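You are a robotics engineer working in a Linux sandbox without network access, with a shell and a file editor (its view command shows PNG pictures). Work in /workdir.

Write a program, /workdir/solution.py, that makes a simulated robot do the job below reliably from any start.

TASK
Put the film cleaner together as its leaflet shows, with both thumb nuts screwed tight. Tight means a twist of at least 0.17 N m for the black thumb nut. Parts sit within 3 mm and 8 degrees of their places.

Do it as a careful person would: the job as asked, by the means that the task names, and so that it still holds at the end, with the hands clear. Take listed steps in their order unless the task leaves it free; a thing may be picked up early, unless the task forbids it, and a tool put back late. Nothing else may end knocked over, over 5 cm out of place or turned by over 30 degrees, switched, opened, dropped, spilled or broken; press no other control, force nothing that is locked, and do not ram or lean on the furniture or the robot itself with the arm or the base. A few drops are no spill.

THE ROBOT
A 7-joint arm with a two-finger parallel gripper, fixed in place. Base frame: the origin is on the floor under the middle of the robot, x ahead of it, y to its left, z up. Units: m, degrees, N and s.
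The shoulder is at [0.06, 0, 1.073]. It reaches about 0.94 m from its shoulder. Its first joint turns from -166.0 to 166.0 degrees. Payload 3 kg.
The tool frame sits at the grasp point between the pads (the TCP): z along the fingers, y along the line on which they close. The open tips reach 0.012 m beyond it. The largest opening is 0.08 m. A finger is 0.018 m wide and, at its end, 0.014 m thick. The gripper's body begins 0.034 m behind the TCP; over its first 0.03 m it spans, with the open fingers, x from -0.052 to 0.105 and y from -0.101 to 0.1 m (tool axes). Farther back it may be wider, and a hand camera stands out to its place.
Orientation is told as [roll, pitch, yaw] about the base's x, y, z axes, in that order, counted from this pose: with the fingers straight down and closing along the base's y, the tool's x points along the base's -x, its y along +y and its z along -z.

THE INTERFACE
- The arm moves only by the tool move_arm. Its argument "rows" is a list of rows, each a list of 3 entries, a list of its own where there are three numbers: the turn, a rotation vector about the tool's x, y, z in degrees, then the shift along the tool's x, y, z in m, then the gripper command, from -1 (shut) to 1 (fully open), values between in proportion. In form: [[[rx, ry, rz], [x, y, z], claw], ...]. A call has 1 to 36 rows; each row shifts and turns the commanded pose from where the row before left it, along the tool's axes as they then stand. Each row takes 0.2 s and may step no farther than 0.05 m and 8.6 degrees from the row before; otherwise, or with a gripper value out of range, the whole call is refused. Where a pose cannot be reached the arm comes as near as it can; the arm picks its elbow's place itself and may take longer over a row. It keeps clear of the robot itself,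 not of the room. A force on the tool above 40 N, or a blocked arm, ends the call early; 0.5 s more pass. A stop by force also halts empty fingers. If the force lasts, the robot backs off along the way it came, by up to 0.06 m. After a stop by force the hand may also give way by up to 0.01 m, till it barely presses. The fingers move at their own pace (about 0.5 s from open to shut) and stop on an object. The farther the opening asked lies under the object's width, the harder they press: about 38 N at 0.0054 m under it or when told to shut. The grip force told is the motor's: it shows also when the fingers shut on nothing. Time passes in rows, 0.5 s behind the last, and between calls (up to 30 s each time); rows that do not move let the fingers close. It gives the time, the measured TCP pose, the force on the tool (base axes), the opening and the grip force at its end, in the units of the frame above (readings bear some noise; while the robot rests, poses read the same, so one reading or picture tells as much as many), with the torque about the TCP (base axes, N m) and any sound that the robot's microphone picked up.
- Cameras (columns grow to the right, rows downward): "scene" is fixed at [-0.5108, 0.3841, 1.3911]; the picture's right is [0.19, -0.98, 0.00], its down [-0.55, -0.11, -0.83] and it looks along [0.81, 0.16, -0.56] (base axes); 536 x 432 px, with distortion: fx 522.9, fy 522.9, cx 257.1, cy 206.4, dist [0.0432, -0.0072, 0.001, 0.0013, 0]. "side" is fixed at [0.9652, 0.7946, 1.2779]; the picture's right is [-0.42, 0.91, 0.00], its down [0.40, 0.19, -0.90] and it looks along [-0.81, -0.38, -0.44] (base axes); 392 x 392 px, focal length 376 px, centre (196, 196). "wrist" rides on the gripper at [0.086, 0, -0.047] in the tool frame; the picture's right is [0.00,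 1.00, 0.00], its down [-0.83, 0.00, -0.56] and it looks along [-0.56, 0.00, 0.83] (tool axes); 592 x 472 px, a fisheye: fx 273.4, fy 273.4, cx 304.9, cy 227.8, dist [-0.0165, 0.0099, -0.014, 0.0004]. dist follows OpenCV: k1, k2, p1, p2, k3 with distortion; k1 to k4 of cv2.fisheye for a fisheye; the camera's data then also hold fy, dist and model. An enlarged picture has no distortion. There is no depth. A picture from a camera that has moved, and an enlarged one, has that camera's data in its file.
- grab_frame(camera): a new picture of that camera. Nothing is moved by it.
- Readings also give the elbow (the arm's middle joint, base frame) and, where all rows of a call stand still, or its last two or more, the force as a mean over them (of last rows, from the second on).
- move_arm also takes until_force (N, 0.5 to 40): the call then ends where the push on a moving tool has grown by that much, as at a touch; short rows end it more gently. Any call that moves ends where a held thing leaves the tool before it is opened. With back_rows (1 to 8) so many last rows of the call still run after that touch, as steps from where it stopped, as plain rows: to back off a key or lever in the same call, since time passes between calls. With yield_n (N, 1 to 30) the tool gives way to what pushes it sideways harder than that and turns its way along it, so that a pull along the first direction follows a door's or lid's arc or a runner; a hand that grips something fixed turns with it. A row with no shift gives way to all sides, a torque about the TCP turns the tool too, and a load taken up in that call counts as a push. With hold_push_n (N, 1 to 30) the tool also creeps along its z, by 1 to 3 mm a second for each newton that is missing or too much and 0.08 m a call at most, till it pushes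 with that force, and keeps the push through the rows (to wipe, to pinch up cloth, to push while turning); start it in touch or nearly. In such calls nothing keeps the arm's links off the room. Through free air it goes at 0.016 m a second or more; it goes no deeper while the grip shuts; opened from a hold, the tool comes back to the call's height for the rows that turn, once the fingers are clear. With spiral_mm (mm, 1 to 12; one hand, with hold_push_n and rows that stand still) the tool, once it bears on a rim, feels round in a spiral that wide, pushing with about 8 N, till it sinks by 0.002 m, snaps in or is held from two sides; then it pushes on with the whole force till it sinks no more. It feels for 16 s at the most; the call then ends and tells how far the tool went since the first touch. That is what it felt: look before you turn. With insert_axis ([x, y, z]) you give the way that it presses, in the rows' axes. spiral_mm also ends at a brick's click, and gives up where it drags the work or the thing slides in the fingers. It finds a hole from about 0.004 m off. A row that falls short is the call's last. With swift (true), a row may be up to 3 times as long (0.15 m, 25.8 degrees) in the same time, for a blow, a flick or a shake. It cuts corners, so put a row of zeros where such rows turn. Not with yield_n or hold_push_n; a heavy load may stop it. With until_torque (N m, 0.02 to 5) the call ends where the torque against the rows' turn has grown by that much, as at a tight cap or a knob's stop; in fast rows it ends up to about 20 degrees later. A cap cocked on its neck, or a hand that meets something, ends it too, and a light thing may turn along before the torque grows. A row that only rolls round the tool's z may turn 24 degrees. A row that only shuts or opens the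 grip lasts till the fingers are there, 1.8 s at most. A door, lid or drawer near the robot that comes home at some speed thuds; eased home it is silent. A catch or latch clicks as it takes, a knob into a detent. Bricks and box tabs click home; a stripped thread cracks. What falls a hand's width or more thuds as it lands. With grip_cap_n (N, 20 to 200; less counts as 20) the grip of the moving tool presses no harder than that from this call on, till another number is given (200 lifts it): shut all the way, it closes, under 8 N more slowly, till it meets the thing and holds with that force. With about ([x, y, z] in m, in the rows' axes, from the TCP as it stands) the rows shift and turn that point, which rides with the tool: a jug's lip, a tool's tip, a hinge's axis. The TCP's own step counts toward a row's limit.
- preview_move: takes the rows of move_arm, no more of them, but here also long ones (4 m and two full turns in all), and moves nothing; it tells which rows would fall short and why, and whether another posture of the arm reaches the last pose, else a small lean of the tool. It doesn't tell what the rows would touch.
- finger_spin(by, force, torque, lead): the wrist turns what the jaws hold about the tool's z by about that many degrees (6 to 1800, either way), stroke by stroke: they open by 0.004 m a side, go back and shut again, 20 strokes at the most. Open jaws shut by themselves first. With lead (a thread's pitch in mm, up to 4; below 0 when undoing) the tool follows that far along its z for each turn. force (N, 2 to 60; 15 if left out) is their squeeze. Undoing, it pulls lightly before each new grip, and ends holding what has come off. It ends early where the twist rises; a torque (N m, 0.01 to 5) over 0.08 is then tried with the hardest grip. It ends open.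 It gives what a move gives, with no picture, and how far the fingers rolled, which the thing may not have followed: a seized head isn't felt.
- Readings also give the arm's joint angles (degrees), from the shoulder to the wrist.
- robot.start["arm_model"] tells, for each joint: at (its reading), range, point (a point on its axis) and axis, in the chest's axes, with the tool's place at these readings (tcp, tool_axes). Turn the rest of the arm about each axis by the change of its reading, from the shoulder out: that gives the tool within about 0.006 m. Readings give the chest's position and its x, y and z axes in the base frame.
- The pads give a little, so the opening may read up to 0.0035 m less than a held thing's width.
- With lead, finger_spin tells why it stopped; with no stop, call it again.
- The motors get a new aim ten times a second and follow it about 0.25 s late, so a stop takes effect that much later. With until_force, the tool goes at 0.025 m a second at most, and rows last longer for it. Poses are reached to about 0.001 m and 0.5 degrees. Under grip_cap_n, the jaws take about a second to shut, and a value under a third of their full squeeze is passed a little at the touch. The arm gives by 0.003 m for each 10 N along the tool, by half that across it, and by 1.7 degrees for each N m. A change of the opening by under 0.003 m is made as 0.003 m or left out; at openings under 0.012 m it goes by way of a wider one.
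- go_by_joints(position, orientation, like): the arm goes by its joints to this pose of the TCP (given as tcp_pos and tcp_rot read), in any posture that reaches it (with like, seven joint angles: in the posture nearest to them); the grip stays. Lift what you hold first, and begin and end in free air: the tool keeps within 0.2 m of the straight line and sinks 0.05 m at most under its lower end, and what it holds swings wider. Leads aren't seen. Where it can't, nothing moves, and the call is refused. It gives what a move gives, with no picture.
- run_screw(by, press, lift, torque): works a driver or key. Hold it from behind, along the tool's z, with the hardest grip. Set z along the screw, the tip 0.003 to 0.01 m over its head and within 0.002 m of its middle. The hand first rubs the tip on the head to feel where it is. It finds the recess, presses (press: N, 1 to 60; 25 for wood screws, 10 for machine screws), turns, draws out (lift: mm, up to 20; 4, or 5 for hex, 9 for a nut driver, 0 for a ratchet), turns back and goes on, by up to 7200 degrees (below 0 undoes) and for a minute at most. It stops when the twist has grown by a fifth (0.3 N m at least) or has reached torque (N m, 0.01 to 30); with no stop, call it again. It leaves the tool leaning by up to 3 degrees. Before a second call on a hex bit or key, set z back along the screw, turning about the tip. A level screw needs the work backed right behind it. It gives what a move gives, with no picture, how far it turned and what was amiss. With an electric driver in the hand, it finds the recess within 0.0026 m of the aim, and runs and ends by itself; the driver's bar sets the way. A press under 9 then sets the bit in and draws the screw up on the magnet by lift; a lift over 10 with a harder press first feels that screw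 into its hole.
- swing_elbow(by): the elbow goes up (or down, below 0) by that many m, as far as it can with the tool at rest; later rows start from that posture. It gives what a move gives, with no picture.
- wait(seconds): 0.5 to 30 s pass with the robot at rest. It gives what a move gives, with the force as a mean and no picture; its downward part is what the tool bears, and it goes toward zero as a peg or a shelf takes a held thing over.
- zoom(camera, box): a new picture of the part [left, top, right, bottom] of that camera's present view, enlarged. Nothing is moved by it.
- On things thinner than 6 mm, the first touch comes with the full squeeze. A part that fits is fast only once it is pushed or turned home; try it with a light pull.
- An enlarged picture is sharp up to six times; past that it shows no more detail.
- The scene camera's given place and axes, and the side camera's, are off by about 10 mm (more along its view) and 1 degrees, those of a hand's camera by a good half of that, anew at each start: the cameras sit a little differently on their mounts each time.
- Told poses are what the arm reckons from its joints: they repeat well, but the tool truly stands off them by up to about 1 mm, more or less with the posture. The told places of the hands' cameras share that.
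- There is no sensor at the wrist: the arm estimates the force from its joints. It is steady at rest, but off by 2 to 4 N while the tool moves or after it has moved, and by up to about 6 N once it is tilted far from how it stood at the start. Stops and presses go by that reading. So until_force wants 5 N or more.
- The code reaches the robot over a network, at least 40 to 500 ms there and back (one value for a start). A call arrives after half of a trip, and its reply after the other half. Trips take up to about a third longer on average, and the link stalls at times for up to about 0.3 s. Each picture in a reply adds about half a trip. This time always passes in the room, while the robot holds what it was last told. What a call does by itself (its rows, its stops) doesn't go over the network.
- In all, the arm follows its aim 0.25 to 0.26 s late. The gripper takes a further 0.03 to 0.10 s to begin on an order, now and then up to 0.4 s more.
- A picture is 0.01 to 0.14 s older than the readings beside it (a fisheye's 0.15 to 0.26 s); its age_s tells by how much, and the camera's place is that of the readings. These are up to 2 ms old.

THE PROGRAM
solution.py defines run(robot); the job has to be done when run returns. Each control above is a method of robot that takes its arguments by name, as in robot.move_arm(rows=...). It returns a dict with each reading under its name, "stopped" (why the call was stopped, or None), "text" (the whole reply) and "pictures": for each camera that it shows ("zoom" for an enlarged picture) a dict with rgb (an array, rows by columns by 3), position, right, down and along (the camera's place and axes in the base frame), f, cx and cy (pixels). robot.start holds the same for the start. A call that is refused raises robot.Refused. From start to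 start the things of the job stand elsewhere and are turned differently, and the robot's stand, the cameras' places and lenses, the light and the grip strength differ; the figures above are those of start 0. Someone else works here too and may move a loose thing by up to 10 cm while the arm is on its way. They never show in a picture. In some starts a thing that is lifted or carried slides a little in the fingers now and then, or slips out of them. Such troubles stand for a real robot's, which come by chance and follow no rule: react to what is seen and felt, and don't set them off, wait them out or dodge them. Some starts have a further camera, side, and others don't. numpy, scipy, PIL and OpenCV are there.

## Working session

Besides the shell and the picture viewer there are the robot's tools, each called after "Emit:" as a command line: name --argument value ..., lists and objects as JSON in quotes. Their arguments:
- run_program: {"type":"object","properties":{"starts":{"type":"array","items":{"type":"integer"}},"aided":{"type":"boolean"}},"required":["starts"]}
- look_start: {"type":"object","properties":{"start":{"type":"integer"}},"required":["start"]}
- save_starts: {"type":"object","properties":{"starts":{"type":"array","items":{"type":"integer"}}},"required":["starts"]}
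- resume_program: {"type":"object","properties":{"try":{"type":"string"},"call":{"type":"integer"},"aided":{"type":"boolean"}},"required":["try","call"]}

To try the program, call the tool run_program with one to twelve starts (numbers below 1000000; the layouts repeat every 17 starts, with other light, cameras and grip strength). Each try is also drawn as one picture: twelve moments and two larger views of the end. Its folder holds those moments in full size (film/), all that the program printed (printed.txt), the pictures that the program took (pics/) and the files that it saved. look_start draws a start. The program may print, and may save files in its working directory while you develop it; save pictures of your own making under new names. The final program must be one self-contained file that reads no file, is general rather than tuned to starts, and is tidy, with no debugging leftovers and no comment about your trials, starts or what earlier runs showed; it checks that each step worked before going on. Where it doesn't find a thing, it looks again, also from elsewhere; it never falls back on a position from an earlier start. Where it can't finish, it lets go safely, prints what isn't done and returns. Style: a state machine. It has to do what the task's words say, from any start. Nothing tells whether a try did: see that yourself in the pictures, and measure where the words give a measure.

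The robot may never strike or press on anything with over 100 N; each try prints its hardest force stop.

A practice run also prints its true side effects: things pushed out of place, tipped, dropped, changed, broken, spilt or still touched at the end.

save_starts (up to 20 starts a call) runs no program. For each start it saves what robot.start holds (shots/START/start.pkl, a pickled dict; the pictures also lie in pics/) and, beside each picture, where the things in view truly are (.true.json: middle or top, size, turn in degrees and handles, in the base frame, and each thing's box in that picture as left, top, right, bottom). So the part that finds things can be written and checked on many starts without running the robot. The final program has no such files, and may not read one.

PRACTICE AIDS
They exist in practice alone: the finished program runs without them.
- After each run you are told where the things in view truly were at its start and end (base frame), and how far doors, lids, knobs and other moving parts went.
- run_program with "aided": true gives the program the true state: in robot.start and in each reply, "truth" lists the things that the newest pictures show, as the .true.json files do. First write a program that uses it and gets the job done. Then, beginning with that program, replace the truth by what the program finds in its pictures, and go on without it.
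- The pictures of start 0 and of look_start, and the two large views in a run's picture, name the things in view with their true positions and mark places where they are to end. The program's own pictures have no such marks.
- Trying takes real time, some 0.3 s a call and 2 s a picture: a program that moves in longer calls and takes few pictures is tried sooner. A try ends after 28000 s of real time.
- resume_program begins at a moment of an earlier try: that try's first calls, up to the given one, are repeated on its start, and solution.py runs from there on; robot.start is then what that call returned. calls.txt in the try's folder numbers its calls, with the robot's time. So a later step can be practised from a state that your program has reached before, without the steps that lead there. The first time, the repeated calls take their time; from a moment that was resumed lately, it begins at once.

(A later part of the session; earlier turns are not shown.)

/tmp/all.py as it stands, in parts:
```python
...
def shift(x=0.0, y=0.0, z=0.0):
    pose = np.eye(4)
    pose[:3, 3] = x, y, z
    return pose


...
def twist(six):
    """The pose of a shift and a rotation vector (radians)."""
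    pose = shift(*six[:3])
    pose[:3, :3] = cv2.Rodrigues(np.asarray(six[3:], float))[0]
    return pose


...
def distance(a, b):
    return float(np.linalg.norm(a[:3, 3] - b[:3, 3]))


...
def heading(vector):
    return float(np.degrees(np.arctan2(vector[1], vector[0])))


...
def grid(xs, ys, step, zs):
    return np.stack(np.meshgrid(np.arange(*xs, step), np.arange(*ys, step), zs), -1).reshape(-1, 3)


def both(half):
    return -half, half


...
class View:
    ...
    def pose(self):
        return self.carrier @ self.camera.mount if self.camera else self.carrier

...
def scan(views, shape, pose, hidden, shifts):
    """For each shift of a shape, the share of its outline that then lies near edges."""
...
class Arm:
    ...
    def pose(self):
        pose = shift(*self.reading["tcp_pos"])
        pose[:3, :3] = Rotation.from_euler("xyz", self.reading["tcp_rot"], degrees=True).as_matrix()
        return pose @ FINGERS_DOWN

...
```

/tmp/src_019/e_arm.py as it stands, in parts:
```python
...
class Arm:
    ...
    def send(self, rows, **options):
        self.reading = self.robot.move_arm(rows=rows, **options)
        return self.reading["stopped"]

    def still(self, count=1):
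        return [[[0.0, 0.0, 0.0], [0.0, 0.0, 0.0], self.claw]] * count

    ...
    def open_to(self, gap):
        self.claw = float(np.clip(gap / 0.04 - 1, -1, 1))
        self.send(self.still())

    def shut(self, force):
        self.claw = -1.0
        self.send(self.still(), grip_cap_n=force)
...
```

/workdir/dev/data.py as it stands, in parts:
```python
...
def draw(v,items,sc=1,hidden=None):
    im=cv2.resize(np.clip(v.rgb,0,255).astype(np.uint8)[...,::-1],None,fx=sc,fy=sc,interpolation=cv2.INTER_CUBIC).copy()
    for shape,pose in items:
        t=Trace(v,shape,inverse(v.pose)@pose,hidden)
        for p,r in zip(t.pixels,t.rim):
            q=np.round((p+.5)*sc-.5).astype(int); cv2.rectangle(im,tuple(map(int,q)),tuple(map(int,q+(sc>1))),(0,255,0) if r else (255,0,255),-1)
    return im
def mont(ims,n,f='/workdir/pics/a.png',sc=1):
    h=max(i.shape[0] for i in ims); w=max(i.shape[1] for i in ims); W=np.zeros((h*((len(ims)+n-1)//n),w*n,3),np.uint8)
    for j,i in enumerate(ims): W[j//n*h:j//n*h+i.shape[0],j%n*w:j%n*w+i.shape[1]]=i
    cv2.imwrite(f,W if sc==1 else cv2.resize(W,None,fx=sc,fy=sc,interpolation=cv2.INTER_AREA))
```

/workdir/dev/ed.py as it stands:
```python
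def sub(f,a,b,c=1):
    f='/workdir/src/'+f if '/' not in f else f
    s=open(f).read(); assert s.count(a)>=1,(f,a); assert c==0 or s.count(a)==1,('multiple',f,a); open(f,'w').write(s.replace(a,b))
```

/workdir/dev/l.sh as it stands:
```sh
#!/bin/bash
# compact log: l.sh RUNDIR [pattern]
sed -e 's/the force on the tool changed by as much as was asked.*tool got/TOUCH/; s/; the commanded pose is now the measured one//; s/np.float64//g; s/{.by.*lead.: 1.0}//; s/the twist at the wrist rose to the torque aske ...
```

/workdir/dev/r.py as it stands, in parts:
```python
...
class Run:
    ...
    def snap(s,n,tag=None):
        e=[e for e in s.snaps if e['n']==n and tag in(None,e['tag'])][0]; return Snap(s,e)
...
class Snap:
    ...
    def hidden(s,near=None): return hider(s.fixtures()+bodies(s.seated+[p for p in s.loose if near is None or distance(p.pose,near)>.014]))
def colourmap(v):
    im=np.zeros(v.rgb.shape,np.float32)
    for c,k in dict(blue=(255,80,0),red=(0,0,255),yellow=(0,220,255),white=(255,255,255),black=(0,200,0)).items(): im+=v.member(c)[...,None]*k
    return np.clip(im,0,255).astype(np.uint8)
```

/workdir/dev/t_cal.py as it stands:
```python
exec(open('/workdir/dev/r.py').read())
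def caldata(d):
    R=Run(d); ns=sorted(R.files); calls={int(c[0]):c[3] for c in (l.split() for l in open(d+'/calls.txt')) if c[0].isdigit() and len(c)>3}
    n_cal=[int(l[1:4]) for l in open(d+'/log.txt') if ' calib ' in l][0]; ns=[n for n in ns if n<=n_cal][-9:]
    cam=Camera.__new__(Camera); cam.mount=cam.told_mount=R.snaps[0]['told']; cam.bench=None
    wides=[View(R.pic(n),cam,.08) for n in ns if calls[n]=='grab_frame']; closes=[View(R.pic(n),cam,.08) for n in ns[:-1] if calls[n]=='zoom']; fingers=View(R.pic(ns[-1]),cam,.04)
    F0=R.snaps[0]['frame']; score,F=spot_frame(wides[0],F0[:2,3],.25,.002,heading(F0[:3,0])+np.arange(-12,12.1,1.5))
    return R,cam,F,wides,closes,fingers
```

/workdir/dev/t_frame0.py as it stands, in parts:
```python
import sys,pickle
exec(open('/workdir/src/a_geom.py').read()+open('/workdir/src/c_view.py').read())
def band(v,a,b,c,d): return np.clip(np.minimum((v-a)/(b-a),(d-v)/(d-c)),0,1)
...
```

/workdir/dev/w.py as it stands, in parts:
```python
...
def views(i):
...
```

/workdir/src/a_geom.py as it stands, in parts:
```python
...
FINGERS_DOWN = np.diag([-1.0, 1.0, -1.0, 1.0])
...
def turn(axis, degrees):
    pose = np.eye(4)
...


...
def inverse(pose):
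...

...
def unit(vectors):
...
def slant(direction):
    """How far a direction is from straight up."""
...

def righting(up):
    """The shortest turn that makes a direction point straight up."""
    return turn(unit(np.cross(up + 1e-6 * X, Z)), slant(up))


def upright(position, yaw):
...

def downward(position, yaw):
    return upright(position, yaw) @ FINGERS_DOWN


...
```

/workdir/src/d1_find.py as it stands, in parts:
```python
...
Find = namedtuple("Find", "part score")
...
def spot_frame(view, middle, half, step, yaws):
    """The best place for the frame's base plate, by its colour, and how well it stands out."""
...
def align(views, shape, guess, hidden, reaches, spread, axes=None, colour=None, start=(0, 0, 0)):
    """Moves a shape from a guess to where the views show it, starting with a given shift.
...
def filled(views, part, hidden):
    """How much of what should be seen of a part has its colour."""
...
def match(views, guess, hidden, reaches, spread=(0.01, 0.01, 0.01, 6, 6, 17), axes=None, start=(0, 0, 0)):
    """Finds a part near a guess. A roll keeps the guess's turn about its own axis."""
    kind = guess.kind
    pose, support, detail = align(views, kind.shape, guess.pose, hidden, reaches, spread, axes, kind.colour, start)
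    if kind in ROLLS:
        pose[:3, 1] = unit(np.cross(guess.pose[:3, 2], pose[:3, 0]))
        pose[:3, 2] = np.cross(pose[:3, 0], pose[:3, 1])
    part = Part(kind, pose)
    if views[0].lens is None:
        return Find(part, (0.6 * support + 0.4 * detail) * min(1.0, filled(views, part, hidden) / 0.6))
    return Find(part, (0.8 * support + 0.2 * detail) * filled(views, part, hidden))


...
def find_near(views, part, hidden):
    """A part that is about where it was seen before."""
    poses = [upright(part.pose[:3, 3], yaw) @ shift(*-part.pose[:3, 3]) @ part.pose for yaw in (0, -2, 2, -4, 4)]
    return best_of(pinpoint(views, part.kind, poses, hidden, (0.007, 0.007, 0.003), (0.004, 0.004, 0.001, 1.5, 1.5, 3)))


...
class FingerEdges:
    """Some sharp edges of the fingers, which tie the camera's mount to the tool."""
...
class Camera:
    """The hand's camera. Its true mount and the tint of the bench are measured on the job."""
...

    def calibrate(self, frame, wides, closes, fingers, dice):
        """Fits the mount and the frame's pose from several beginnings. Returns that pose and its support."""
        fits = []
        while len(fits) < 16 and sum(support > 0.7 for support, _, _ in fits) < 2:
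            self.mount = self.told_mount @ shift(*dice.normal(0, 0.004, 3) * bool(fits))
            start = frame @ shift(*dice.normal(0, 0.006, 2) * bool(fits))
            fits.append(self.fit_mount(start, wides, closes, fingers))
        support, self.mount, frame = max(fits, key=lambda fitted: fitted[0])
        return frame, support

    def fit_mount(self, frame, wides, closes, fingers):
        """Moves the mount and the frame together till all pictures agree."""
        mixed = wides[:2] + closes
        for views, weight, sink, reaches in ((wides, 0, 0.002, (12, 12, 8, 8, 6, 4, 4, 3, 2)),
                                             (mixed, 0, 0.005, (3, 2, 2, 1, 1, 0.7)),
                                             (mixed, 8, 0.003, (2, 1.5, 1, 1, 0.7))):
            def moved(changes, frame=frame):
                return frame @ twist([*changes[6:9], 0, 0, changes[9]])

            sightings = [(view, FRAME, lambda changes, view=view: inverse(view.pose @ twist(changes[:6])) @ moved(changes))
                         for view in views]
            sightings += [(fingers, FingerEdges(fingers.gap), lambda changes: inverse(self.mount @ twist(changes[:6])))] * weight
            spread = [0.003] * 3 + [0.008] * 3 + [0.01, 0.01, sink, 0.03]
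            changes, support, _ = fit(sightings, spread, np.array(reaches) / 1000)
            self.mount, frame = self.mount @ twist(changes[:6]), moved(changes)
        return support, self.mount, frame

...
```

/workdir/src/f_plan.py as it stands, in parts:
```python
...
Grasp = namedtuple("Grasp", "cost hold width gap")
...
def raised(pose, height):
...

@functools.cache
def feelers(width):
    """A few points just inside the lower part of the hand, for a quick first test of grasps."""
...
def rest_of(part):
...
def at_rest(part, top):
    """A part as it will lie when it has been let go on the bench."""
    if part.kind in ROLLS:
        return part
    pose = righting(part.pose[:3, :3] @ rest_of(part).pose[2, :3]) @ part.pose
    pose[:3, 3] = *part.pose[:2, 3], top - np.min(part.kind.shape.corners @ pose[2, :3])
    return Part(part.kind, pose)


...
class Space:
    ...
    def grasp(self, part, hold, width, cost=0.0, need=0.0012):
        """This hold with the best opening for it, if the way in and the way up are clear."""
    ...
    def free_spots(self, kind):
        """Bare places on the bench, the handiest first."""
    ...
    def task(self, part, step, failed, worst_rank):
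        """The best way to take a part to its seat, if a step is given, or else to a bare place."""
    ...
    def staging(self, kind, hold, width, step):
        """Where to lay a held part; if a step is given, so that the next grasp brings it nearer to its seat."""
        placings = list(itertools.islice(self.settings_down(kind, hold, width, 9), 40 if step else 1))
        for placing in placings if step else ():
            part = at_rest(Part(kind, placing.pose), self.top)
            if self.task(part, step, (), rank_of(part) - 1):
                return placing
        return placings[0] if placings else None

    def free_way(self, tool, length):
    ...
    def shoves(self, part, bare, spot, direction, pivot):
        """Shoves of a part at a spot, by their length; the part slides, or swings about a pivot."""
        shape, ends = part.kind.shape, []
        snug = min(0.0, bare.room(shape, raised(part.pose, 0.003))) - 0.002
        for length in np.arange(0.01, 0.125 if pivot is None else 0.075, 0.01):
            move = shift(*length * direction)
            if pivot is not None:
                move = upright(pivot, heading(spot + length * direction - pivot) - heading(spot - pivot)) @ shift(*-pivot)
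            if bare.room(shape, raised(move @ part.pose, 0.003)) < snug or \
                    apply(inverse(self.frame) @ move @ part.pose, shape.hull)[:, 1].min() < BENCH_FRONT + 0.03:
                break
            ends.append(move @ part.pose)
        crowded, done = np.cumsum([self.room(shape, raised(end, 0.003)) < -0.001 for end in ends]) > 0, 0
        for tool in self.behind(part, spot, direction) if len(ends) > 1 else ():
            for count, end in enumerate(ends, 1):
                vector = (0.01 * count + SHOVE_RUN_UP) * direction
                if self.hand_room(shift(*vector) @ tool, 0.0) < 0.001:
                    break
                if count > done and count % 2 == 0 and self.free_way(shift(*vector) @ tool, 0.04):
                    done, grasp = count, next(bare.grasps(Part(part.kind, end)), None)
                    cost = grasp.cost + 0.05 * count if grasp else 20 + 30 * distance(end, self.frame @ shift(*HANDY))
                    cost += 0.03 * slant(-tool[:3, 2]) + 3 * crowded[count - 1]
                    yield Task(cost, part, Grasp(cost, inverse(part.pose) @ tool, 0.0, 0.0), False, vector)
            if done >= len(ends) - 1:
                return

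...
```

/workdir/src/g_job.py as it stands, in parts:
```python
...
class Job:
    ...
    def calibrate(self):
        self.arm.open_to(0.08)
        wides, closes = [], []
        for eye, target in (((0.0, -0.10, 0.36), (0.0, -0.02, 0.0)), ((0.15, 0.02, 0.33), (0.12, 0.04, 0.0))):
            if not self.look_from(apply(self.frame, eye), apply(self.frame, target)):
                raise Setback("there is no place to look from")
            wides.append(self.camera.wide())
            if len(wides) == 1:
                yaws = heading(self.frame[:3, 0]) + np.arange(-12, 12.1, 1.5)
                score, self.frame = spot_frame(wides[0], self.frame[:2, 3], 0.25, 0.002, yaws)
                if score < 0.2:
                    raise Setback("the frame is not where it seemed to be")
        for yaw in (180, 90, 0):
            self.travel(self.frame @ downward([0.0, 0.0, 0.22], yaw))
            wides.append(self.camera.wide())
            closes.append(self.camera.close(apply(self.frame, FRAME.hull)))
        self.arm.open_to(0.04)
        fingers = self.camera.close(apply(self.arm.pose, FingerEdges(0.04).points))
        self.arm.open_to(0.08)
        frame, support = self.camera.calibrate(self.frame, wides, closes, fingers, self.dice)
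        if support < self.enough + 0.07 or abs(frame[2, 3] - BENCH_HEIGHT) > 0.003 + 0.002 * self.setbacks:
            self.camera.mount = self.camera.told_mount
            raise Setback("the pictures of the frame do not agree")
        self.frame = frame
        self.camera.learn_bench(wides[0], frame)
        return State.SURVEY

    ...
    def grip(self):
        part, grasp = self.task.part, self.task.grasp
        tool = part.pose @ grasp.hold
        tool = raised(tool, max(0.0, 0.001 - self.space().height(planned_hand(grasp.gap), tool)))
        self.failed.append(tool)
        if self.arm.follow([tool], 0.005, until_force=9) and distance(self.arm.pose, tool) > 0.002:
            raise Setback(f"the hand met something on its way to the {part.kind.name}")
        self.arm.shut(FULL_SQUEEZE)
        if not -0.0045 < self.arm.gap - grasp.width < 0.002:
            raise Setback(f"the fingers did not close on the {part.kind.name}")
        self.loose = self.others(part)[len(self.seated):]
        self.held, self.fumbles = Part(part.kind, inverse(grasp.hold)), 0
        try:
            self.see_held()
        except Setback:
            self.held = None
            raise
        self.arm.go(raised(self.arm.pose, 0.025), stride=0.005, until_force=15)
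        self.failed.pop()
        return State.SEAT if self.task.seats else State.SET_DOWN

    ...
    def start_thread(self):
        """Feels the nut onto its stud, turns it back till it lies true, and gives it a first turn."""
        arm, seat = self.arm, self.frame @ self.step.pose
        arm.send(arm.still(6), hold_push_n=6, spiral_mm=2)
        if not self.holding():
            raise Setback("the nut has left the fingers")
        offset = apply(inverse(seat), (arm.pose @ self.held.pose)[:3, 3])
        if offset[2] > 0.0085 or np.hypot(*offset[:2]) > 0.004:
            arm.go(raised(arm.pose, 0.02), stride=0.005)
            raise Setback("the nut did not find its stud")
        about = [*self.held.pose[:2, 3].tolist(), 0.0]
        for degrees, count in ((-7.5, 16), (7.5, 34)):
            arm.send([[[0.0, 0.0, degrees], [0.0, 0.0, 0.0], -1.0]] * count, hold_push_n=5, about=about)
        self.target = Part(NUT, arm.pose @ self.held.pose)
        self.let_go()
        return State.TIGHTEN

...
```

```bash
cd /workdir && export OMP_NUM_THREADS=1 OPENBLAS_NUM_THREADS=1 && python3 - <<'EOF'
exec(open('/workdir/dev/ed.py').read())
s=open('/workdir/src/d1_find.py').read()
a=s.index('    def calibrate(self'); b=s.index('    def fit_mount')
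s=s[:a]+'''    def rough_mounts(self, fingers):
        """For each depth, the mount that puts the fingers where they are seen; the likeliest first."""
        edges, aside, options = FingerEdges(fingers.gap), grid(both(0.018), both(0.018), 0.0007, [0.0]), []
        for depth in np.arange(-0.021, 0.022, 0.003):
            self.mount = self.told_mount @ shift(z=depth)
            scores = scan([fingers], edges, fingers.carrier, None, -aside @ fingers.pose[:3, :3].T)
            options.append((scores.max(), self.mount @ shift(*aside[scores.argmax()])))
        return [mount for _, mount in sorted(options, key=lambda option: -option[0])]

    def calibrate(self, frame, wides, closes, fingers):
        """Fits the mount and the frame's pose from several beginnings. Returns that pose and its support."""
        fits, yaws = [], heading(frame[:3, 0]) + np.arange(-3, 3.1, 1.0)
        for view, self.mount in zip(itertools.cycle(wides), self.rough_mounts(fingers)):
            fits.append(self.fit_mount(spot_frame(view, frame[:2, 3], 0.2, 0.002, yaws)[1], wides, closes, fingers))
            if sum(support > 0.7 for support, _, _ in fits) == 2:
                break
        support, self.mount, frame = max(fits, key=lambda fitted: fitted[0])
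        return frame, support

'''+s[b:]
open('/workdir/src/d1_find.py','w').write(s)
sub('g_job.py','closes, fingers, self.dice)','closes, fingers)')
sub('g_job.py','FingerEdges(0.04).points))','FingerEdges(0.04).points), 0.018)')
EOF
cat > /tmp/t1.py <<'EOF'
exec(open('/workdir/dev/t_cal.py').read())
rng=np.random.default_rng(int(sys.argv[1]))
for d in sorted(glob.glob('/workdir/runs/01[89]*'))[int(sys.argv[1])::2]:
    R,cam,F,wides,closes,fingers=caldata(d)
    Ft,s=cam.calibrate(F,wides,closes,fingers); Mt=cam.mount; out=[]
    for k in range(4):
        cam.told_mount=cam.mount=Mt@twist(np.r_[rng.normal(0,.006,3),np.radians(rng.normal(0,.6,3))])
        _,F1=spot_frame(wides[0],F[:2,3],.25,.002,heading(F[:3,0])+np.arange(-12,12.1,1.5))
        n=[]; f0=Camera.fit_mount
        def fm(s,*a): r=f0(s,*a); n.append(r[0]); return r
        Camera.fit_mount=fm
        f,s2=cam.calibrate(F1,wides,closes,fingers); Camera.fit_mount=f0
        out.append(f'{s2:.2f}/{"".join(str(int(v*10)) for v in n)}/{distance(f,Ft)*1000:.1f}/{distance(cam.mount,Mt)*1000:.1f}')
    print(d[-12:],f'{s:.2f}',Ft[:3,3]*1000,*out,flush=True)
EOF
python3 /tmp/t1.py 0 > /tmp/o0 2>&1 & python3 /tmp/t1.py 1 > /tmp/o1 2>&1; wait; cat /tmp/o0 /tmp/o1
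```

```text
s/018_start0 0.87 [ 98.2 560.6 739.7] 0.87/88/0.0/0.0 0.87/88/0.0/0.0 0.86/88/0.0/0.0 0.86/88/0.0/0.0
s/018_start3 0.85 [ 99.3 459.0 739.8] 0.85/858/0.0/0.0 0.85/88/0.0/0.0 0.85/88/0.0/0.0 0.85/588/0.0/0.0
s/018_start5 0.85 [253.8 538.6 739.8] 0.85/8338/0.0/0.0 0.85/8348/0.0/0.0 0.85/8438/0.0/0.0 0.85/8348/0.0/0.0
s/018_start8 0.82 [500.5 218.6 740.5] 0.82/88/0.0/0.0 0.82/88/0.0/0.0 0.81/88/0.0/0.0 0.82/88/0.0/0.0
/019_start10 0.81 [149.7 561.0 739.7] 0.81/88/0.0/0.0 0.81/88/0.0/0.0 0.81/88/0.0/0.0 0.81/88/0.0/0.0
/019_start12 0.87 [ 49.3 608.5 740.3] 0.88/88/0.0/0.0 0.87/88/0.0/0.0 0.87/88/0.0/0.0 0.87/88/0.0/0.0
/019_start14 0.81 [100.5 560.8 739.8] 0.81/88/0.0/0.0 0.81/88/0.0/0.0 0.81/88/0.0/0.0 0.81/88/0.0/0.0
/019_start16 0.84 [101.0 510.6 739.7] 0.84/88/0.0/0.0 0.84/88/0.0/0.0 0.84/88/0.0/0.0 0.84/88/0.0/0.0
s/018_start2 0.87 [ 323.9 -468.3  740.5] 0.87/88/0.0/0.0 0.87/88/0.0/0.0 0.87/88/0.0/0.0 0.87/88/0.0/0.0
s/018_start4 0.78 [200.4 458.8 739.4] 0.78/77/0.0/0.0 0.78/77/0.0/0.0 0.78/77/0.0/0.0 0.78/77/0.0/0.0
s/018_start6 0.82 [ 98.8 611.4 741.2] 0.82/88/0.0/0.0 0.82/88/0.0/0.0 0.82/88/0.0/0.0 0.82/88/0.0/0.0
s/018_start9 0.83 [324.2 467.0 740.2] 0.83/88/0.0/0.0 0.83/88/0.0/0.0 0.83/88/0.0/0.0 0.83/88/0.0/0.0
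/019_start11 0.81 [ 49.4 460.5 740.1] 0.81/864438/0.0/0.0 0.81/88/0.0/0.0 0.81/6488/0.0/0.0 0.81/88/0.0/0.0
/019_start13 0.88 [466.8 326.4 739.5] 0.88/88/0.0/0.0 0.88/88/0.0/0.0 0.88/88/0.0/0.0 0.88/88/0.0/0.0
/019_start15 0.79 [ 98.7 560.9 740.4] 0.79/77/0.0/0.0 0.79/77/0.0/0.0 0.79/77/0.0/0.0 0.79/77/0.0/0.0
s/019_start4 0.77 [200.5 458.9 739.4] 0.78/77/0.0/0.0 0.77/77/0.0/0.0 0.78/77/0.0/0.0 0.77/77/0.0/0.0
```

```bash
cd /workdir && dev/l.sh runs/019_start4 . 190 | grep -n -B9 -A12 "no place" | head -70
```

```text
77-[270 474] lowered, -0.1 above; err [-0.4 -0.1 -0.1] [-0.0 -0.0 -0.0] F [-1.6 1.3 2.9] [-60.7 0.9 131.2] z[ -1.9 0.7 -100.0] cam 1
78-[279 484] frame 0.87 [-0.3 0.2 -0.1] rot [ 0.0 0.0 -0.0]
79-[279 484] seat red 0.86 off [ 0.9 0.9 -0.6] askew 2.1 ERR [ 0.1 -1.0 -0.3] dyaw -0.5 ttilt 5
80-[288 500] found 4 in 4 views 1.1s: yellow [-150 -101 4] | red [348 263 14] | black [327 -22 8] | black [372 92 9]
81-[292 514] lie 0.72 rank 0 [347.3 263.0 13.3] yaw 54.2 xz 0.3 tilt 0.4 ERR [ 0.9 -0.3 0.6] dyaw 0.2 ttilt 0 1.6s
82-[292 514] task red seats=False cost 7.4 play 16 w 30 hold [-1.5 -1.1 12.0] tool [347.3 261.1 25.2] z[ -1.9 68.0 -73.3] cam 106 0.9s
83-[297 527] near 0.82 moved [ 0.3 0.2 -0.1] 0.6 ERR [ 1.2 -0.1 0.5] dyaw 0.1 ttilt 0
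84-[299 528] near 0.85 moved [0.2 0.1 0.2] 0.6 ERR [ 1.1 -0.2 0.8] dyaw 0.6 ttilt 0
85-[303 534] held 0.93 moved [-1.6 0.6 -2.2] rot [ 1.0 -19.5 -0.8] gap 0.0269 36.0 ERR [ 0.3 -3.6 1.3] dyaw -1.6 ttilt 2
86:[304 536] !! Setback('there is no place to lay the pressure block')
87:[305 537] !! Setback('there is no place to lay the pressure block')
88:[306 539] !! Setback('there is no place to lay the pressure block')
89:[307 541] !! Setback('there is no place to lay the pressure block')
90:[308 542] !! Setback('there is no place to lay the pressure block')
91-[310 549] > move_arm {'until_force': 6} stopped in row 23: TOUCH F [-2.8, 1.1, 1.1] gap 0.0269 tcp [345.9 262.4 24.9]
92-[322 569] found 4 in 4 views 1.4s: yellow [-151 -101 4] | red [349 263 13] | black [327 -23 7] | black [372 92 7]
93-[326 583] lie 0.71 rank 0 [348.2 263.1 13.0] yaw 50.8 xz 0.8 tilt 0.9 ERR [ 0.8 -0.2 0.4] dyaw -1.2 ttilt 0 1.5s
94-[326 583] task red seats=False cost 6.8 play 16 w 28 hold [-1.2 -1.2 15.1] tool [348.2 261.3 28.1] z[ -5.1 63.0 -77.5] cam -83 0.7s
95-[330 590] near 0.88 moved [-0.6 0.9 -0.7] 0.7 ERR [ 0.3 0.7 -0.4] dyaw -0.5 ttilt 0
96-[332 591] near 0.89 moved [-0.6 -0.1 -0.2] 0.6 ERR [ 0.2 -0.3 0.2] dyaw -1.4 ttilt 0
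97-[336 596] held 0.96 moved [-0.2 0.4 -0.0] rot [0.0 0.2 0.5] gap 0.0266 36.1 ERR [-0.1 -0.5 0.6] dyaw -1.7 ttilt 0
98-[339 606] held 0.96 moved [-0.2 0.5 0.0] rot [-0.3 -0.0 0.5] gap 0.0266 36.0 ERR [-0.4 -1.4 0.2] dyaw -1.3 ttilt 0
99-[342 611] > move_arm {'until_force': 6} stopped in row 5: TOUCH F [1.0, -1.7, 3.7] gap 0.0266 tcp [ -28.0 -131.2 28.1]
100-[342 611] lowered, 1.8 above; err [ 0.0 -0.3 1.8] [-0.2 -0.2 -0.1] F [ 1.0 -1.7 3.7] [ -28.0 -130.9 26.3] z[-44.2 45.0 -77.6] cam -44
101-[355 628] found 4 in 4 views 1.2s: yellow [-150 -100 4] | red [ -28 -130 12] | black [327 -22 7] | black [372 92 9]
102-[359 638] lie 0.82 rank 0 [ -29.5 -129.6 13.6] yaw 91.7 xz 0.9 tilt 2.1 ERR [-0.1 -0.7 0.9] dyaw -0.4 ttilt 0 1.5s
```

```bash
cd /workdir && dev/l.sh runs/019_start13 . 200 | grep -B6 -A2 "did not close" | head -60; echo; dev/l.sh runs/019_start15 . 200 | grep -B4 -A1 "not where" | head -40
```

```text
[194 348] seat red 0.87 off [ 0.8 0.9 -0.2] askew 2.0 ERR [-0.7 1.0 0.7] dyaw -1.1 ttilt 3
[203 364] found 4 in 4 views 1.4s: yellow [-68 106 4] | red [370 230 12] | black [ 232 -170 8] | black [97 90 9]
[207 377] lie 0.93 rank 0 [370.8 229.7 14.0] yaw 140.1 xz 1.1 tilt 1.2 ERR [-1.6 1.1 1.5] dyaw 0.3 ttilt 0 1.5s
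[207 377] task red seats=False cost 6.0 play 16 w 26 hold [-0.5 1.0 12.5] tool [370.7 228.4 26.4] z[ 6.1 41.8 -90.6] cam -100 0.6s
[211 384] near 0.89 moved [ 0.7 -0.4 -0.4] 1.3 ERR [-0.9 0.8 1.0] dyaw 1.5 ttilt 0
[213 386] near 0.80 moved [ 1.0 0.8 -1.3] 1.2 ERR [-0.6 1.9 0.2] dyaw 0.9 ttilt 0
[216 392] !! Setback('the fingers did not close on the pressure block')
[228 410] found 4 in 4 views 1.4s: yellow [-68 106 4] | red [371 228 10] | black [ 233 -171 8] | black [97 90 9]
[232 424] lie 0.87 rank 0 [370.7 227.2 13.4] yaw 169.9 xz -0.3 tilt 0.3 ERR [-0.9 0.7 0.9] dyaw 0.1 ttilt 0 1.5s
[232 424] task red seats=False cost 6.1 play 16 w 22 hold [-0.3 1.2 12.4] tool [370.8 226.0 25.8] z[ -3.4 45.3 -89.1] cam -85 0.8s
[236 430] near 0.82 moved [ 0.7 0.2 -0.1] 0.8 ERR [-0.2 1.0 0.7] dyaw 0.7 ttilt 0
[238 432] near 0.89 moved [ 0.8 0.8 -0.7] 1.2 ERR [-0.2 1.6 0.2] dyaw 0.6 ttilt 0
[241 438] !! Setback('the fingers did not close on the pressure block')
[253 456] found 4 in 4 views 1.4s: yellow [-68 105 7] | red [370 227 12] | black [ 233 -170 9] | black [97 90 9]
[257 466] lie 0.97 rank 0 [371.3 226.2 12.3] yaw -173.8 xz -0.2 tilt 0.7 ERR [-0.3 1.1 -0.2] dyaw 0.4 ttilt 0 1.6s
[257 466] task red seats=False cost 6.6 play 16 w 22 hold [-0.5 1.8 11.9] tool [372.0 224.6 24.2] z[-25.3 65.1 -71.5] cam 111 1.0s
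[262 481] near 0.93 moved [-0.4 0.5 0.1] 0.7 ERR [-0.8 1.7 -0.1] dyaw -0.3 ttilt 0
[264 483] near 0.95 moved [-0.4 0.4 0.4] 0.4 ERR [-0.7 1.5 0.2] dyaw 0.0 ttilt 0
[267 488] !! Setback('the fingers did not close on the pressure block')
[279 510] found 4 in 4 views 1.5s: yellow [-68 106 4] | red [372 225 13] | black [98 90 9] | black [ 233 -171 10]
[283 520] lie 0.80 rank 0 [372.1 224.6 14.0] yaw -157.5 xz -0.9 tilt 1.6 ERR [-1.0 1.0 1.5] dyaw 0.7 ttilt 0 1.6s

[334 901] found 1 in 4 views 1.4s: black [297 -8 7]
[338 913] lie 0.63 rank 0 [299.2 -8.4 7.9] yaw 19.1 xz 0.2 tilt 0.4 ERR [-0.1 1.7 1.4] dyaw 1.1 ttilt 0 0.9s
[338 913] task black seats=True cost 0.1 play 16 w 23 hold [0.0 0.0 8.7] tool [299.2 -8.5 16.6] z[ 0.0 0.7 -100.0] cam 4 0.3s
[342 920] near 0.34 moved [-0.6 -0.6 0.1] 1.7 ERR [-0.7 1.1 1.5] dyaw -0.5 ttilt 0
[342 920] !! Setback('the thumb nut is not where it was')
[353 936] found 1 in 4 views 1.6s: black [298 -8 7]
[357 947] lie 0.97 rank 0 [298.6 -9.4 8.5] yaw 16.4 xz 0.1 tilt 0.1 ERR [-0.6 0.7 1.9] dyaw -1.6 ttilt 0 1.0s
[357 947] task black seats=True cost 0.1 play 16 w 23 hold [0.0 0.0 8.7] tool [298.6 -9.4 17.2] z[ 0.2 -0.1 -100.0] cam 1 0.4s
[361 954] near 0.32 moved [-0.1 0.6 -0.1] 0.6 ERR [-0.7 1.2 1.8] dyaw -1.0 ttilt 0
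[361 954] !! Setback('the thumb nut is not where it was')
[372 971] found 1 in 4 views 1.7s: black [301 -5 7]
[376 981] lie 0.66 rank 0 [297.4 -9.7 8.2] yaw 19.0 xz -0.7 tilt 0.8 ERR [-1.9 0.4 1.6] dyaw 1.1 ttilt 0 1.0s
[376 981] task black seats=True cost 0.1 play 16 w 23 hold [0.0 0.0 8.7] tool [297.5 -9.7 16.9] z[ -1.3 0.1 -100.0] cam 4 0.4s
[380 989] near 0.33 moved [0.5 0.7 0.0] 1.6 ERR [-1.3 1.1 1.6] dyaw -0.5 ttilt 0
[380 989] !! Setback('the thumb nut is not where it was')
[391 1007] found 1 in 4 views 1.6s: black [299 -9 9]
```

```bash
cd /workdir && export OMP_NUM_THREADS=1 OPENBLAS_NUM_THREADS=1 && cat > /tmp/t1.py <<'EOF'
exec(open('/workdir/dev/r.py').read())
ims=[]
for name in ('019_start15','019_start14','019_start16'):
    R=Run(name)
    fails=[int(l[1:4]) for l in open(R.dir+'/log.txt') if 'not where' in l]
    print(name,fails)
    for n in fails[:2]:
        try: s=R.snap(n,'near')
        except IndexError: s=R.snap(n,'lie')
        p=s.parts[0]; v=s.views[-1]; hid=s.hidden(p.pose)
        pose,sup,det=align([v],p.kind.shape,p.pose,hid,(0.001,),(0.0003,)*3+(.3,)*3,None,p.kind.colour)
        print(n,s.tag,p.kind.name,round(sup,2),round(det,2),round(filled([v],p,hid),2))
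        ims+=[draw(v,[(p.kind.shape,p.pose)],1,hid),colourmap(v)]
mont(ims,4,sc=.6)
EOF
python3 /tmp/t1.py; for d in 14 16; do dev/l.sh runs/019_start$d . 200 | grep -B3 -A3 "not where"; done;  dev/l.sh runs/019_start15 . 200 | tail -22 | head -8
```

```text
019_start15 [342, 361, 380]
342 near thumb nut 0.96 1.0 0.21
361 near thumb nut 0.95 1.0 0.2
019_start14 [243]
243 near pressure block 0.01 0.01 0.0
019_start16 [237]
237 near pressure block 0.0 0.0 0.0
[237 505] task red seats=True cost 0.1 play 16 w 22 hold [ 0.0 0.0 12.7] tool [375.3 -59.9 25.6] z[ 2.2 -0.0 -100.0] cam -160 0.2s
[241 516] near 0.99 moved [ 0.4 -0.5 -0.3] 0.7 ERR [0.3 0.4 0.5] dyaw -0.1 ttilt 0
[243 519] near 0.40 moved [ 0.4 -0.5 -0.3] 0.7 ERR [ 45.5 -47.5 1.5] dyaw 38.9 ttilt 90
[243 519] !! Setback('the pressure block is not where it was')
[254 540] found 4 in 4 views 1.1s: yellow [ -31 -129 7] | red [329 -15 7] | black [190 118 8] | black [ 347 -118 9]
[258 555] lie 0.87 rank 2 [330.4 -12.7 10.8] yaw -19.3 xz -0.1 tilt 90.2 ERR [-0.1 0.2 -0.4] dyaw 0.6 ttilt 90 1.8s
[258 555] task red seats=False cost 6.3 play 16 w 17 hold [ 0.0 7.3 11.5] tool [326.6 -23.6 18.0] z[ 17.9 51.7 -83.7] cam -109 0.8s
[231 394] task red seats=True cost 0.1 play 16 w 22 hold [ 0.0 0.0 12.7] tool [ 111.4 -158.5 25.4] z[ 1.0 2.6 -100.0] cam -100 0.2s
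[235 400] near 1.00 moved [-1.4 -0.2 -0.3] 0.5 ERR [1.4 0.4 0.2] dyaw 0.2 ttilt 0
[237 402] near 0.41 moved [-1.4 -0.2 -0.3] 0.5 ERR [63.4 -3.7 1.2] dyaw 65.2 ttilt 90
[237 402] !! Setback('the pressure block is not where it was')
[248 416] found 4 in 4 views 2.6s: yellow [-49 141 4] | red [ 48 -154 9] | black [139 152 8] | black [282 84 7]
[252 429] lie 0.80 rank 2 [ 48.3 -154.1 11.1] yaw 12.1 xz 0.6 tilt 91.7 ERR [ 1.6 0.7 -0.2] dyaw -1.8 ttilt 90 1.8s
[252 429] task red seats=False cost 7.5 play 16 w 17 hold [ 0.0 2.7 10.0] tool [ 50.4 -163.9 13.5] z[ 0.4 3.1 -100.0] cam -78 0.8s
[395 1016] lie 0.64 rank 0 [297.3 -9.8 8.1] yaw -0.2 xz -0.4 tilt 0.4 ERR [-1.9 0.3 1.6] dyaw 11.9 ttilt 0 1.0s
[395 1016] task black seats=True cost 0.7 play 16 w 23 hold [0.0 0.0 8.7] tool [297.4 -9.8 16.8] z[ -0.7 -0.3 -100.0] cam -165 0.4s
[399 1023] near 0.95 moved [ 1.0 0.5 -0.1] 0.2 ERR [-1.0 0.7 1.5] dyaw 11.7 ttilt 0
[401 1025] near 0.95 moved [0.8 0.4 0.3] 6.1 ERR [-1.1 0.7 1.8] dyaw 5.8 ttilt 0
[405 1029] held 0.95 moved [0.3 0.0 0.5] rot [-0.3 -0.0 0.1] gap 0.0226 31.6 ERR [-2.0 -0.4 1.1] dyaw 5.0 ttilt 0
[408 1037] held 0.88 moved [-2.7 -0.9 0.1] rot [-0.4 0.2 0.2] gap 0.0226 32.3 ERR [-0.1 1.4 1.2] dyaw 4.6 ttilt 0
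[408 1037] frame 0.81 [ 0.4 0.2 -0.0] rot [-0.0 0.0 0.0]
[411 1041] > move_arm {'until_force': 5} stopped in row 5: TOUCH F [0.5, 0.5, 0.8] gap 0.0226 tcp [ 90.4 -2.1 161.5]
```

View /workdir/pics/a.png

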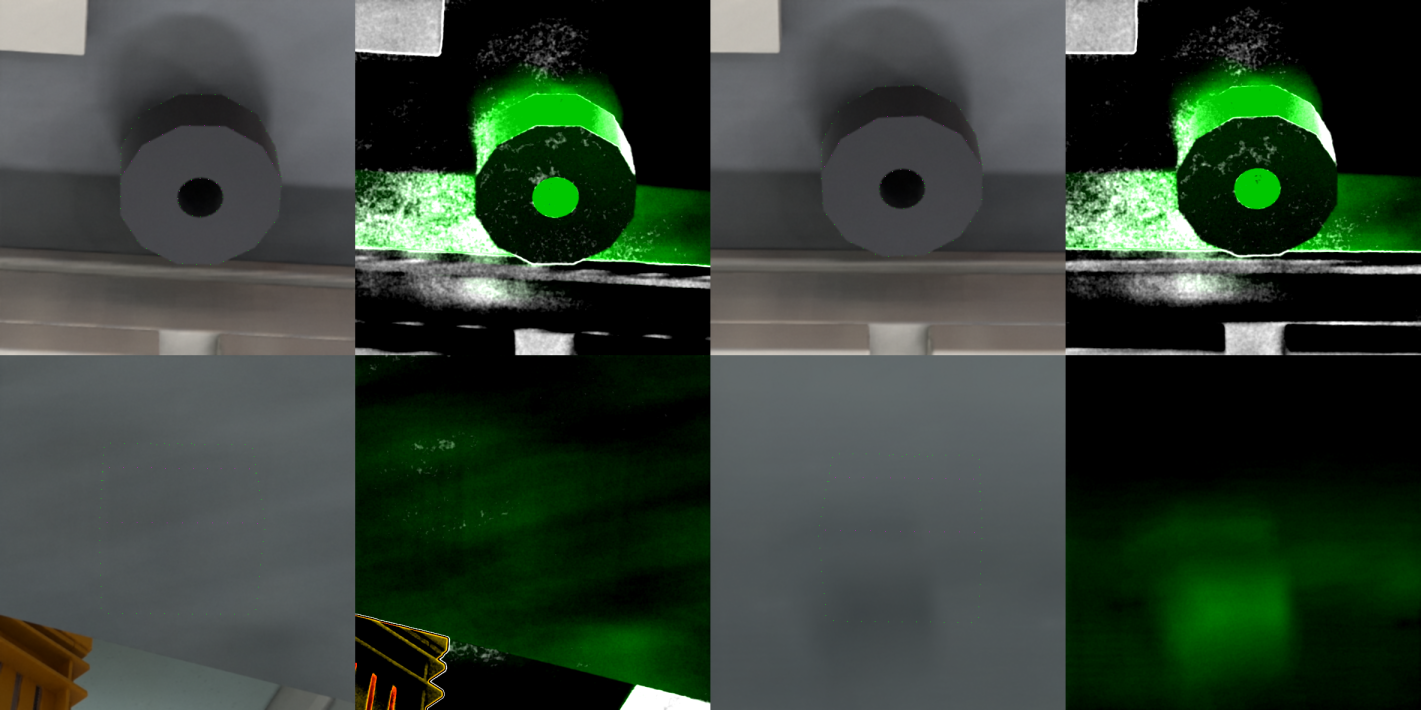

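```bash
cd /workdir && export OMP_NUM_THREADS=1 OPENBLAS_NUM_THREADS=1 && python3 - <<'EOF'
exec(open('/workdir/dev/ed.py').read())
sub('d1_find.py','''        return Find(part, (0.6 * support + 0.4 * detail) * min(1.0, filled(views, part, hidden) / 0.6))
''','''        sheen = 0.45 if kind is NUT else 0.0
        return Find(part, (0.6 * support + 0.4 * detail) * min(1.0, sheen + filled(views, part, hidden) / 0.6))
''')
sub('a_geom.py','''def downward(position, yaw):''','''def about(point, yaw):
    """A turn about the vertical through a point."""
    return upright(point, yaw) @ shift(*-point)


def downward(position, yaw):''')
sub('d1_find.py','''upright(part.pose[:3, 3], yaw) @ shift(*-part.pose[:3, 3]) @ part.pose for''','''about(part.pose[:3, 3], yaw) @ part.pose for''')
sub('f_plan.py','''upright(pivot, heading(spot + length * direction - pivot) - heading(spot - pivot)) @ shift(*-pivot)''','''about(pivot, heading(spot + length * direction - pivot) - heading(spot - pivot))''')
sub('g_job.py','''        about = [*self.held.pose[:2, 3].tolist(), 0.0]''','''        axis = [*self.held.pose[:2, 3].tolist(), 0.0]''')
sub('g_job.py','hold_push_n=5, about=about)','hold_push_n=5, about=axis)')
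sub('f_plan.py','''@functools.cache
def drafts(kind):''','''def squared(part, grasp):
    """The grasp that results when a part that was taken askew turns square to the pads."""
    def turned(yaw):
        hold = inverse(about(part.pose[:3, 3], yaw) @ part.pose) @ part.pose @ grasp.hold
        return grasp._replace(hold=hold, width=np.ptp(part.kind.shape.corners @ hold[:3, 1]))
    return sorted((turned(yaw) for yaw in range(-60, 61, 2)), key=lambda option: option.width)


@functools.cache
def drafts(kind):''')
EOF
sed -n '/def settings_down/,/def task/p' src/f_plan.py
```

```text
    def settings_down(self, kind, hold, width, worst_rank):
        """Ways to lay a held part on a bare place, as near to the right way up as may be."""
        (cost,), (up,) = layings(kind, hold[None], np.array([round(width, 3)]), worst_rank)
        if not np.isfinite(cost):
            return
        lying = raised(righting(up), -np.min(kind.shape.corners @ up))
        for spot in self.free_spots(kind):
            tool = spot @ lying @ hold
            path = [raised(tool, height) for height in (0.0, 0.02, 0.05, 0.09)] + [backed(tool, 0.06)]
            if not self.arm.beyond(tool) and all(self.room(planned_hand(width + 0.012), pose) > 0.006 for pose in path) \
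                    and self.within_reach(tool) and self.within_reach(path[2]):
                yield Placing(cost, spot @ lying, 0.02)

    def task(self, part, step, failed, worst_rank):
```

```bash
cd /workdir && export OMP_NUM_THREADS=1 OPENBLAS_NUM_THREADS=1 && python3 - <<'EOF'
exec(open('/workdir/dev/ed.py').read())
s=open('/workdir/src/f_plan.py').read()
a=s.index('def squared(part'); b=s.index('@functools.cache\ndef drafts')
s=s[:a]+'''def fits(width, gap):
    """Whether shut jaws with this gap may be holding a thing of this width."""
    return -0.0045 < gap - width < 0.002


def squared(kind, grasp, gap):
    """The grasp that results when a part that was taken askew turns between the pads till it fits."""
    closing = grasp.hold[:3, 1]
    pinch = min(kind.pinches, key=lambda pinch: abs(gap + 0.0015 - pinch.width) - 0.01 * abs(pinch.axis @ closing))
    hold = turning(closing, pinch.axis * np.sign(pinch.axis @ closing)) @ grasp.hold
    hold[:3, 3] = grasp.hold[:3, 3]
    return grasp._replace(hold=hold, width=pinch.width)


'''+s[b:]
open('/workdir/src/f_plan.py','w').write(s)
sub('a_geom.py','''def righting(up):
    """The shortest turn that makes a direction point straight up."""
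    return turn(unit(np.cross(up + 1e-6 * X, Z)), slant(up))
''','''def turning(direction, goal):
    """The shortest turn that takes one direction into another."""
    return turn(unit(np.cross(direction + 1e-6 * X, goal)), np.degrees(np.arccos(np.clip(direction @ goal, -1, 1))))
''')
sub('f_plan.py','righting(part.pose[:3, :3] @ rest_of(part).pose[2, :3])','turning(part.pose[:3, :3] @ rest_of(part).pose[2, :3], Z)')
sub('f_plan.py','''        if not np.isfinite(cost):
            return
        lying = raised(righting(up), -np.min(kind.shape.corners @ up))
        for spot in self.free_spots(kind):
''','''        return self.bare_places(kind, hold, width, up, cost) if np.isfinite(cost) else iter(())

    def bare_places(self, kind, hold, width, up, cost=0.0):
        """Ways to lay a held part on a bare place with a given direction of it pointing up."""
        lying = raised(turning(up, Z), -np.min(kind.shape.corners @ up))
        for spot in self.free_spots(kind):
''')
sub('f_plan.py','''        return placings[0] if placings else None
''','''        return next(itertools.chain(placings, self.bare_places(kind, hold, width, -hold[:3, 2])), None)
''')
sub('g_job.py','''        if not -0.0045 < self.arm.gap - grasp.width < 0.002:
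''','''        if part.kind in SMALL and not fits(grasp.width, self.arm.gap):
            grasp = squared(part.kind, grasp, self.arm.gap)
            self.task = self.task._replace(grasp=grasp)
        if not fits(grasp.width, self.arm.gap):
''')
EOF
grep -n righting src/*.py dev/*.py; cat > /tmp/t1.py <<'EOF'
exec(open('/workdir/dev/r.py').read())
for yaw,gap in((15,.0155),(30,.0155),(30,.0205),(60,.0205),(45,.0155),(45,.0205),(75,.0205),(15,.002)):
    h=turn(Z,yaw-90)@turn(X,7)@shift(z=.012)@FINGERS_DOWN@turn(Y,30)
    g=squared(BLOCK,Grasp(0,h,.026,.04),gap); print(yaw,gap,h[:3,1],g.hold[:3,1],g.hold[:3,2],g.width)
EOF
python3 /tmp/t1.py
```

```text
15 0.0155 [1.0 0.3 0.1] [1.0 0.0 0.0] [-0.0  0.5 -0.9] 0.017
30 0.0155 [0.9 0.5 0.1] [1.0 0.0 0.0] [-0.0  0.5 -0.8] 0.017
30 0.0205 [0.9 0.5 0.1] [ 1.0  0.3 -0.0] [-0.1  0.5 -0.9] 0.02211475803916962
60 0.0205 [0.5 0.9 0.1] [-0.0  1.0  0.0] [-0.5  0.0 -0.9] 0.022
45 0.0155 [0.7 0.7 0.1] [1.0 0.0 0.0] [-0.0  0.5 -0.8] 0.017
45 0.0205 [0.7 0.7 0.1] [ 1.0  0.3 -0.0] [-0.1  0.5 -0.8] 0.02211475803916962
75 0.0205 [0.3 1.0 0.1] [-0.0  1.0  0.0] [-0.5  0.0 -0.9] 0.022
15 0.002 [1.0 0.3 0.1] [1.0 0.0 0.0] [-0.0  0.5 -0.9] 0.017
```

```bash
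cd /workdir && export OMP_NUM_THREADS=1 OPENBLAS_NUM_THREADS=1 && python3 - <<'EOF'
exec(open('/workdir/dev/ed.py').read())
sub('f_plan.py','''    pinch = min(kind.pinches, key=lambda pinch: abs(gap + 0.0015 - pinch.width) - 0.01 * abs(pinch.axis @ closing))
''','''    pinch = min(kind.pinches, key=lambda option: 500 * abs(gap + 0.0015 - option.width)
                + option.cost - 5 * abs(option.axis @ closing))
''')
sub('e_arm.py','''        self.send(self.still())


    def spin''','''        self.send(self.still())

    def spin''')
EOF
python3 /tmp/t1.py; timeout 280 python3 dev/t_rand.py 0:25 2>&1 | cut -c1-150 | grep -c ^ok; cp -r src /tmp/src_020; cat src/*.py > solution.py; python3 -c "import solution"; awk 'length>120' solution.py | wc -l
```

```text
15 0.0155 [1.0 0.3 0.1] [1.0 0.0 0.0] [-0.0  0.5 -0.9] 0.017
30 0.0155 [0.9 0.5 0.1] [1.0 0.0 0.0] [-0.0  0.5 -0.8] 0.017
30 0.0205 [0.9 0.5 0.1] [ 1.0  0.3 -0.0] [-0.1  0.5 -0.9] 0.02211475803916962
60 0.0205 [0.5 0.9 0.1] [-0.0  1.0  0.0] [-0.5  0.0 -0.9] 0.022
45 0.0155 [0.7 0.7 0.1] [1.0 0.0 0.0] [-0.0  0.5 -0.8] 0.017
45 0.0205 [0.7 0.7 0.1] [-0.0  1.0  0.0] [-0.5  0.0 -0.9] 0.022
75 0.0205 [0.3 1.0 0.1] [-0.0  1.0  0.0] [-0.5  0.0 -0.9] 0.022
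15 0.002 [1.0 0.3 0.1] [1.0 0.0 0.0] [-0.0  0.5 -0.9] 0.017
25
22
```

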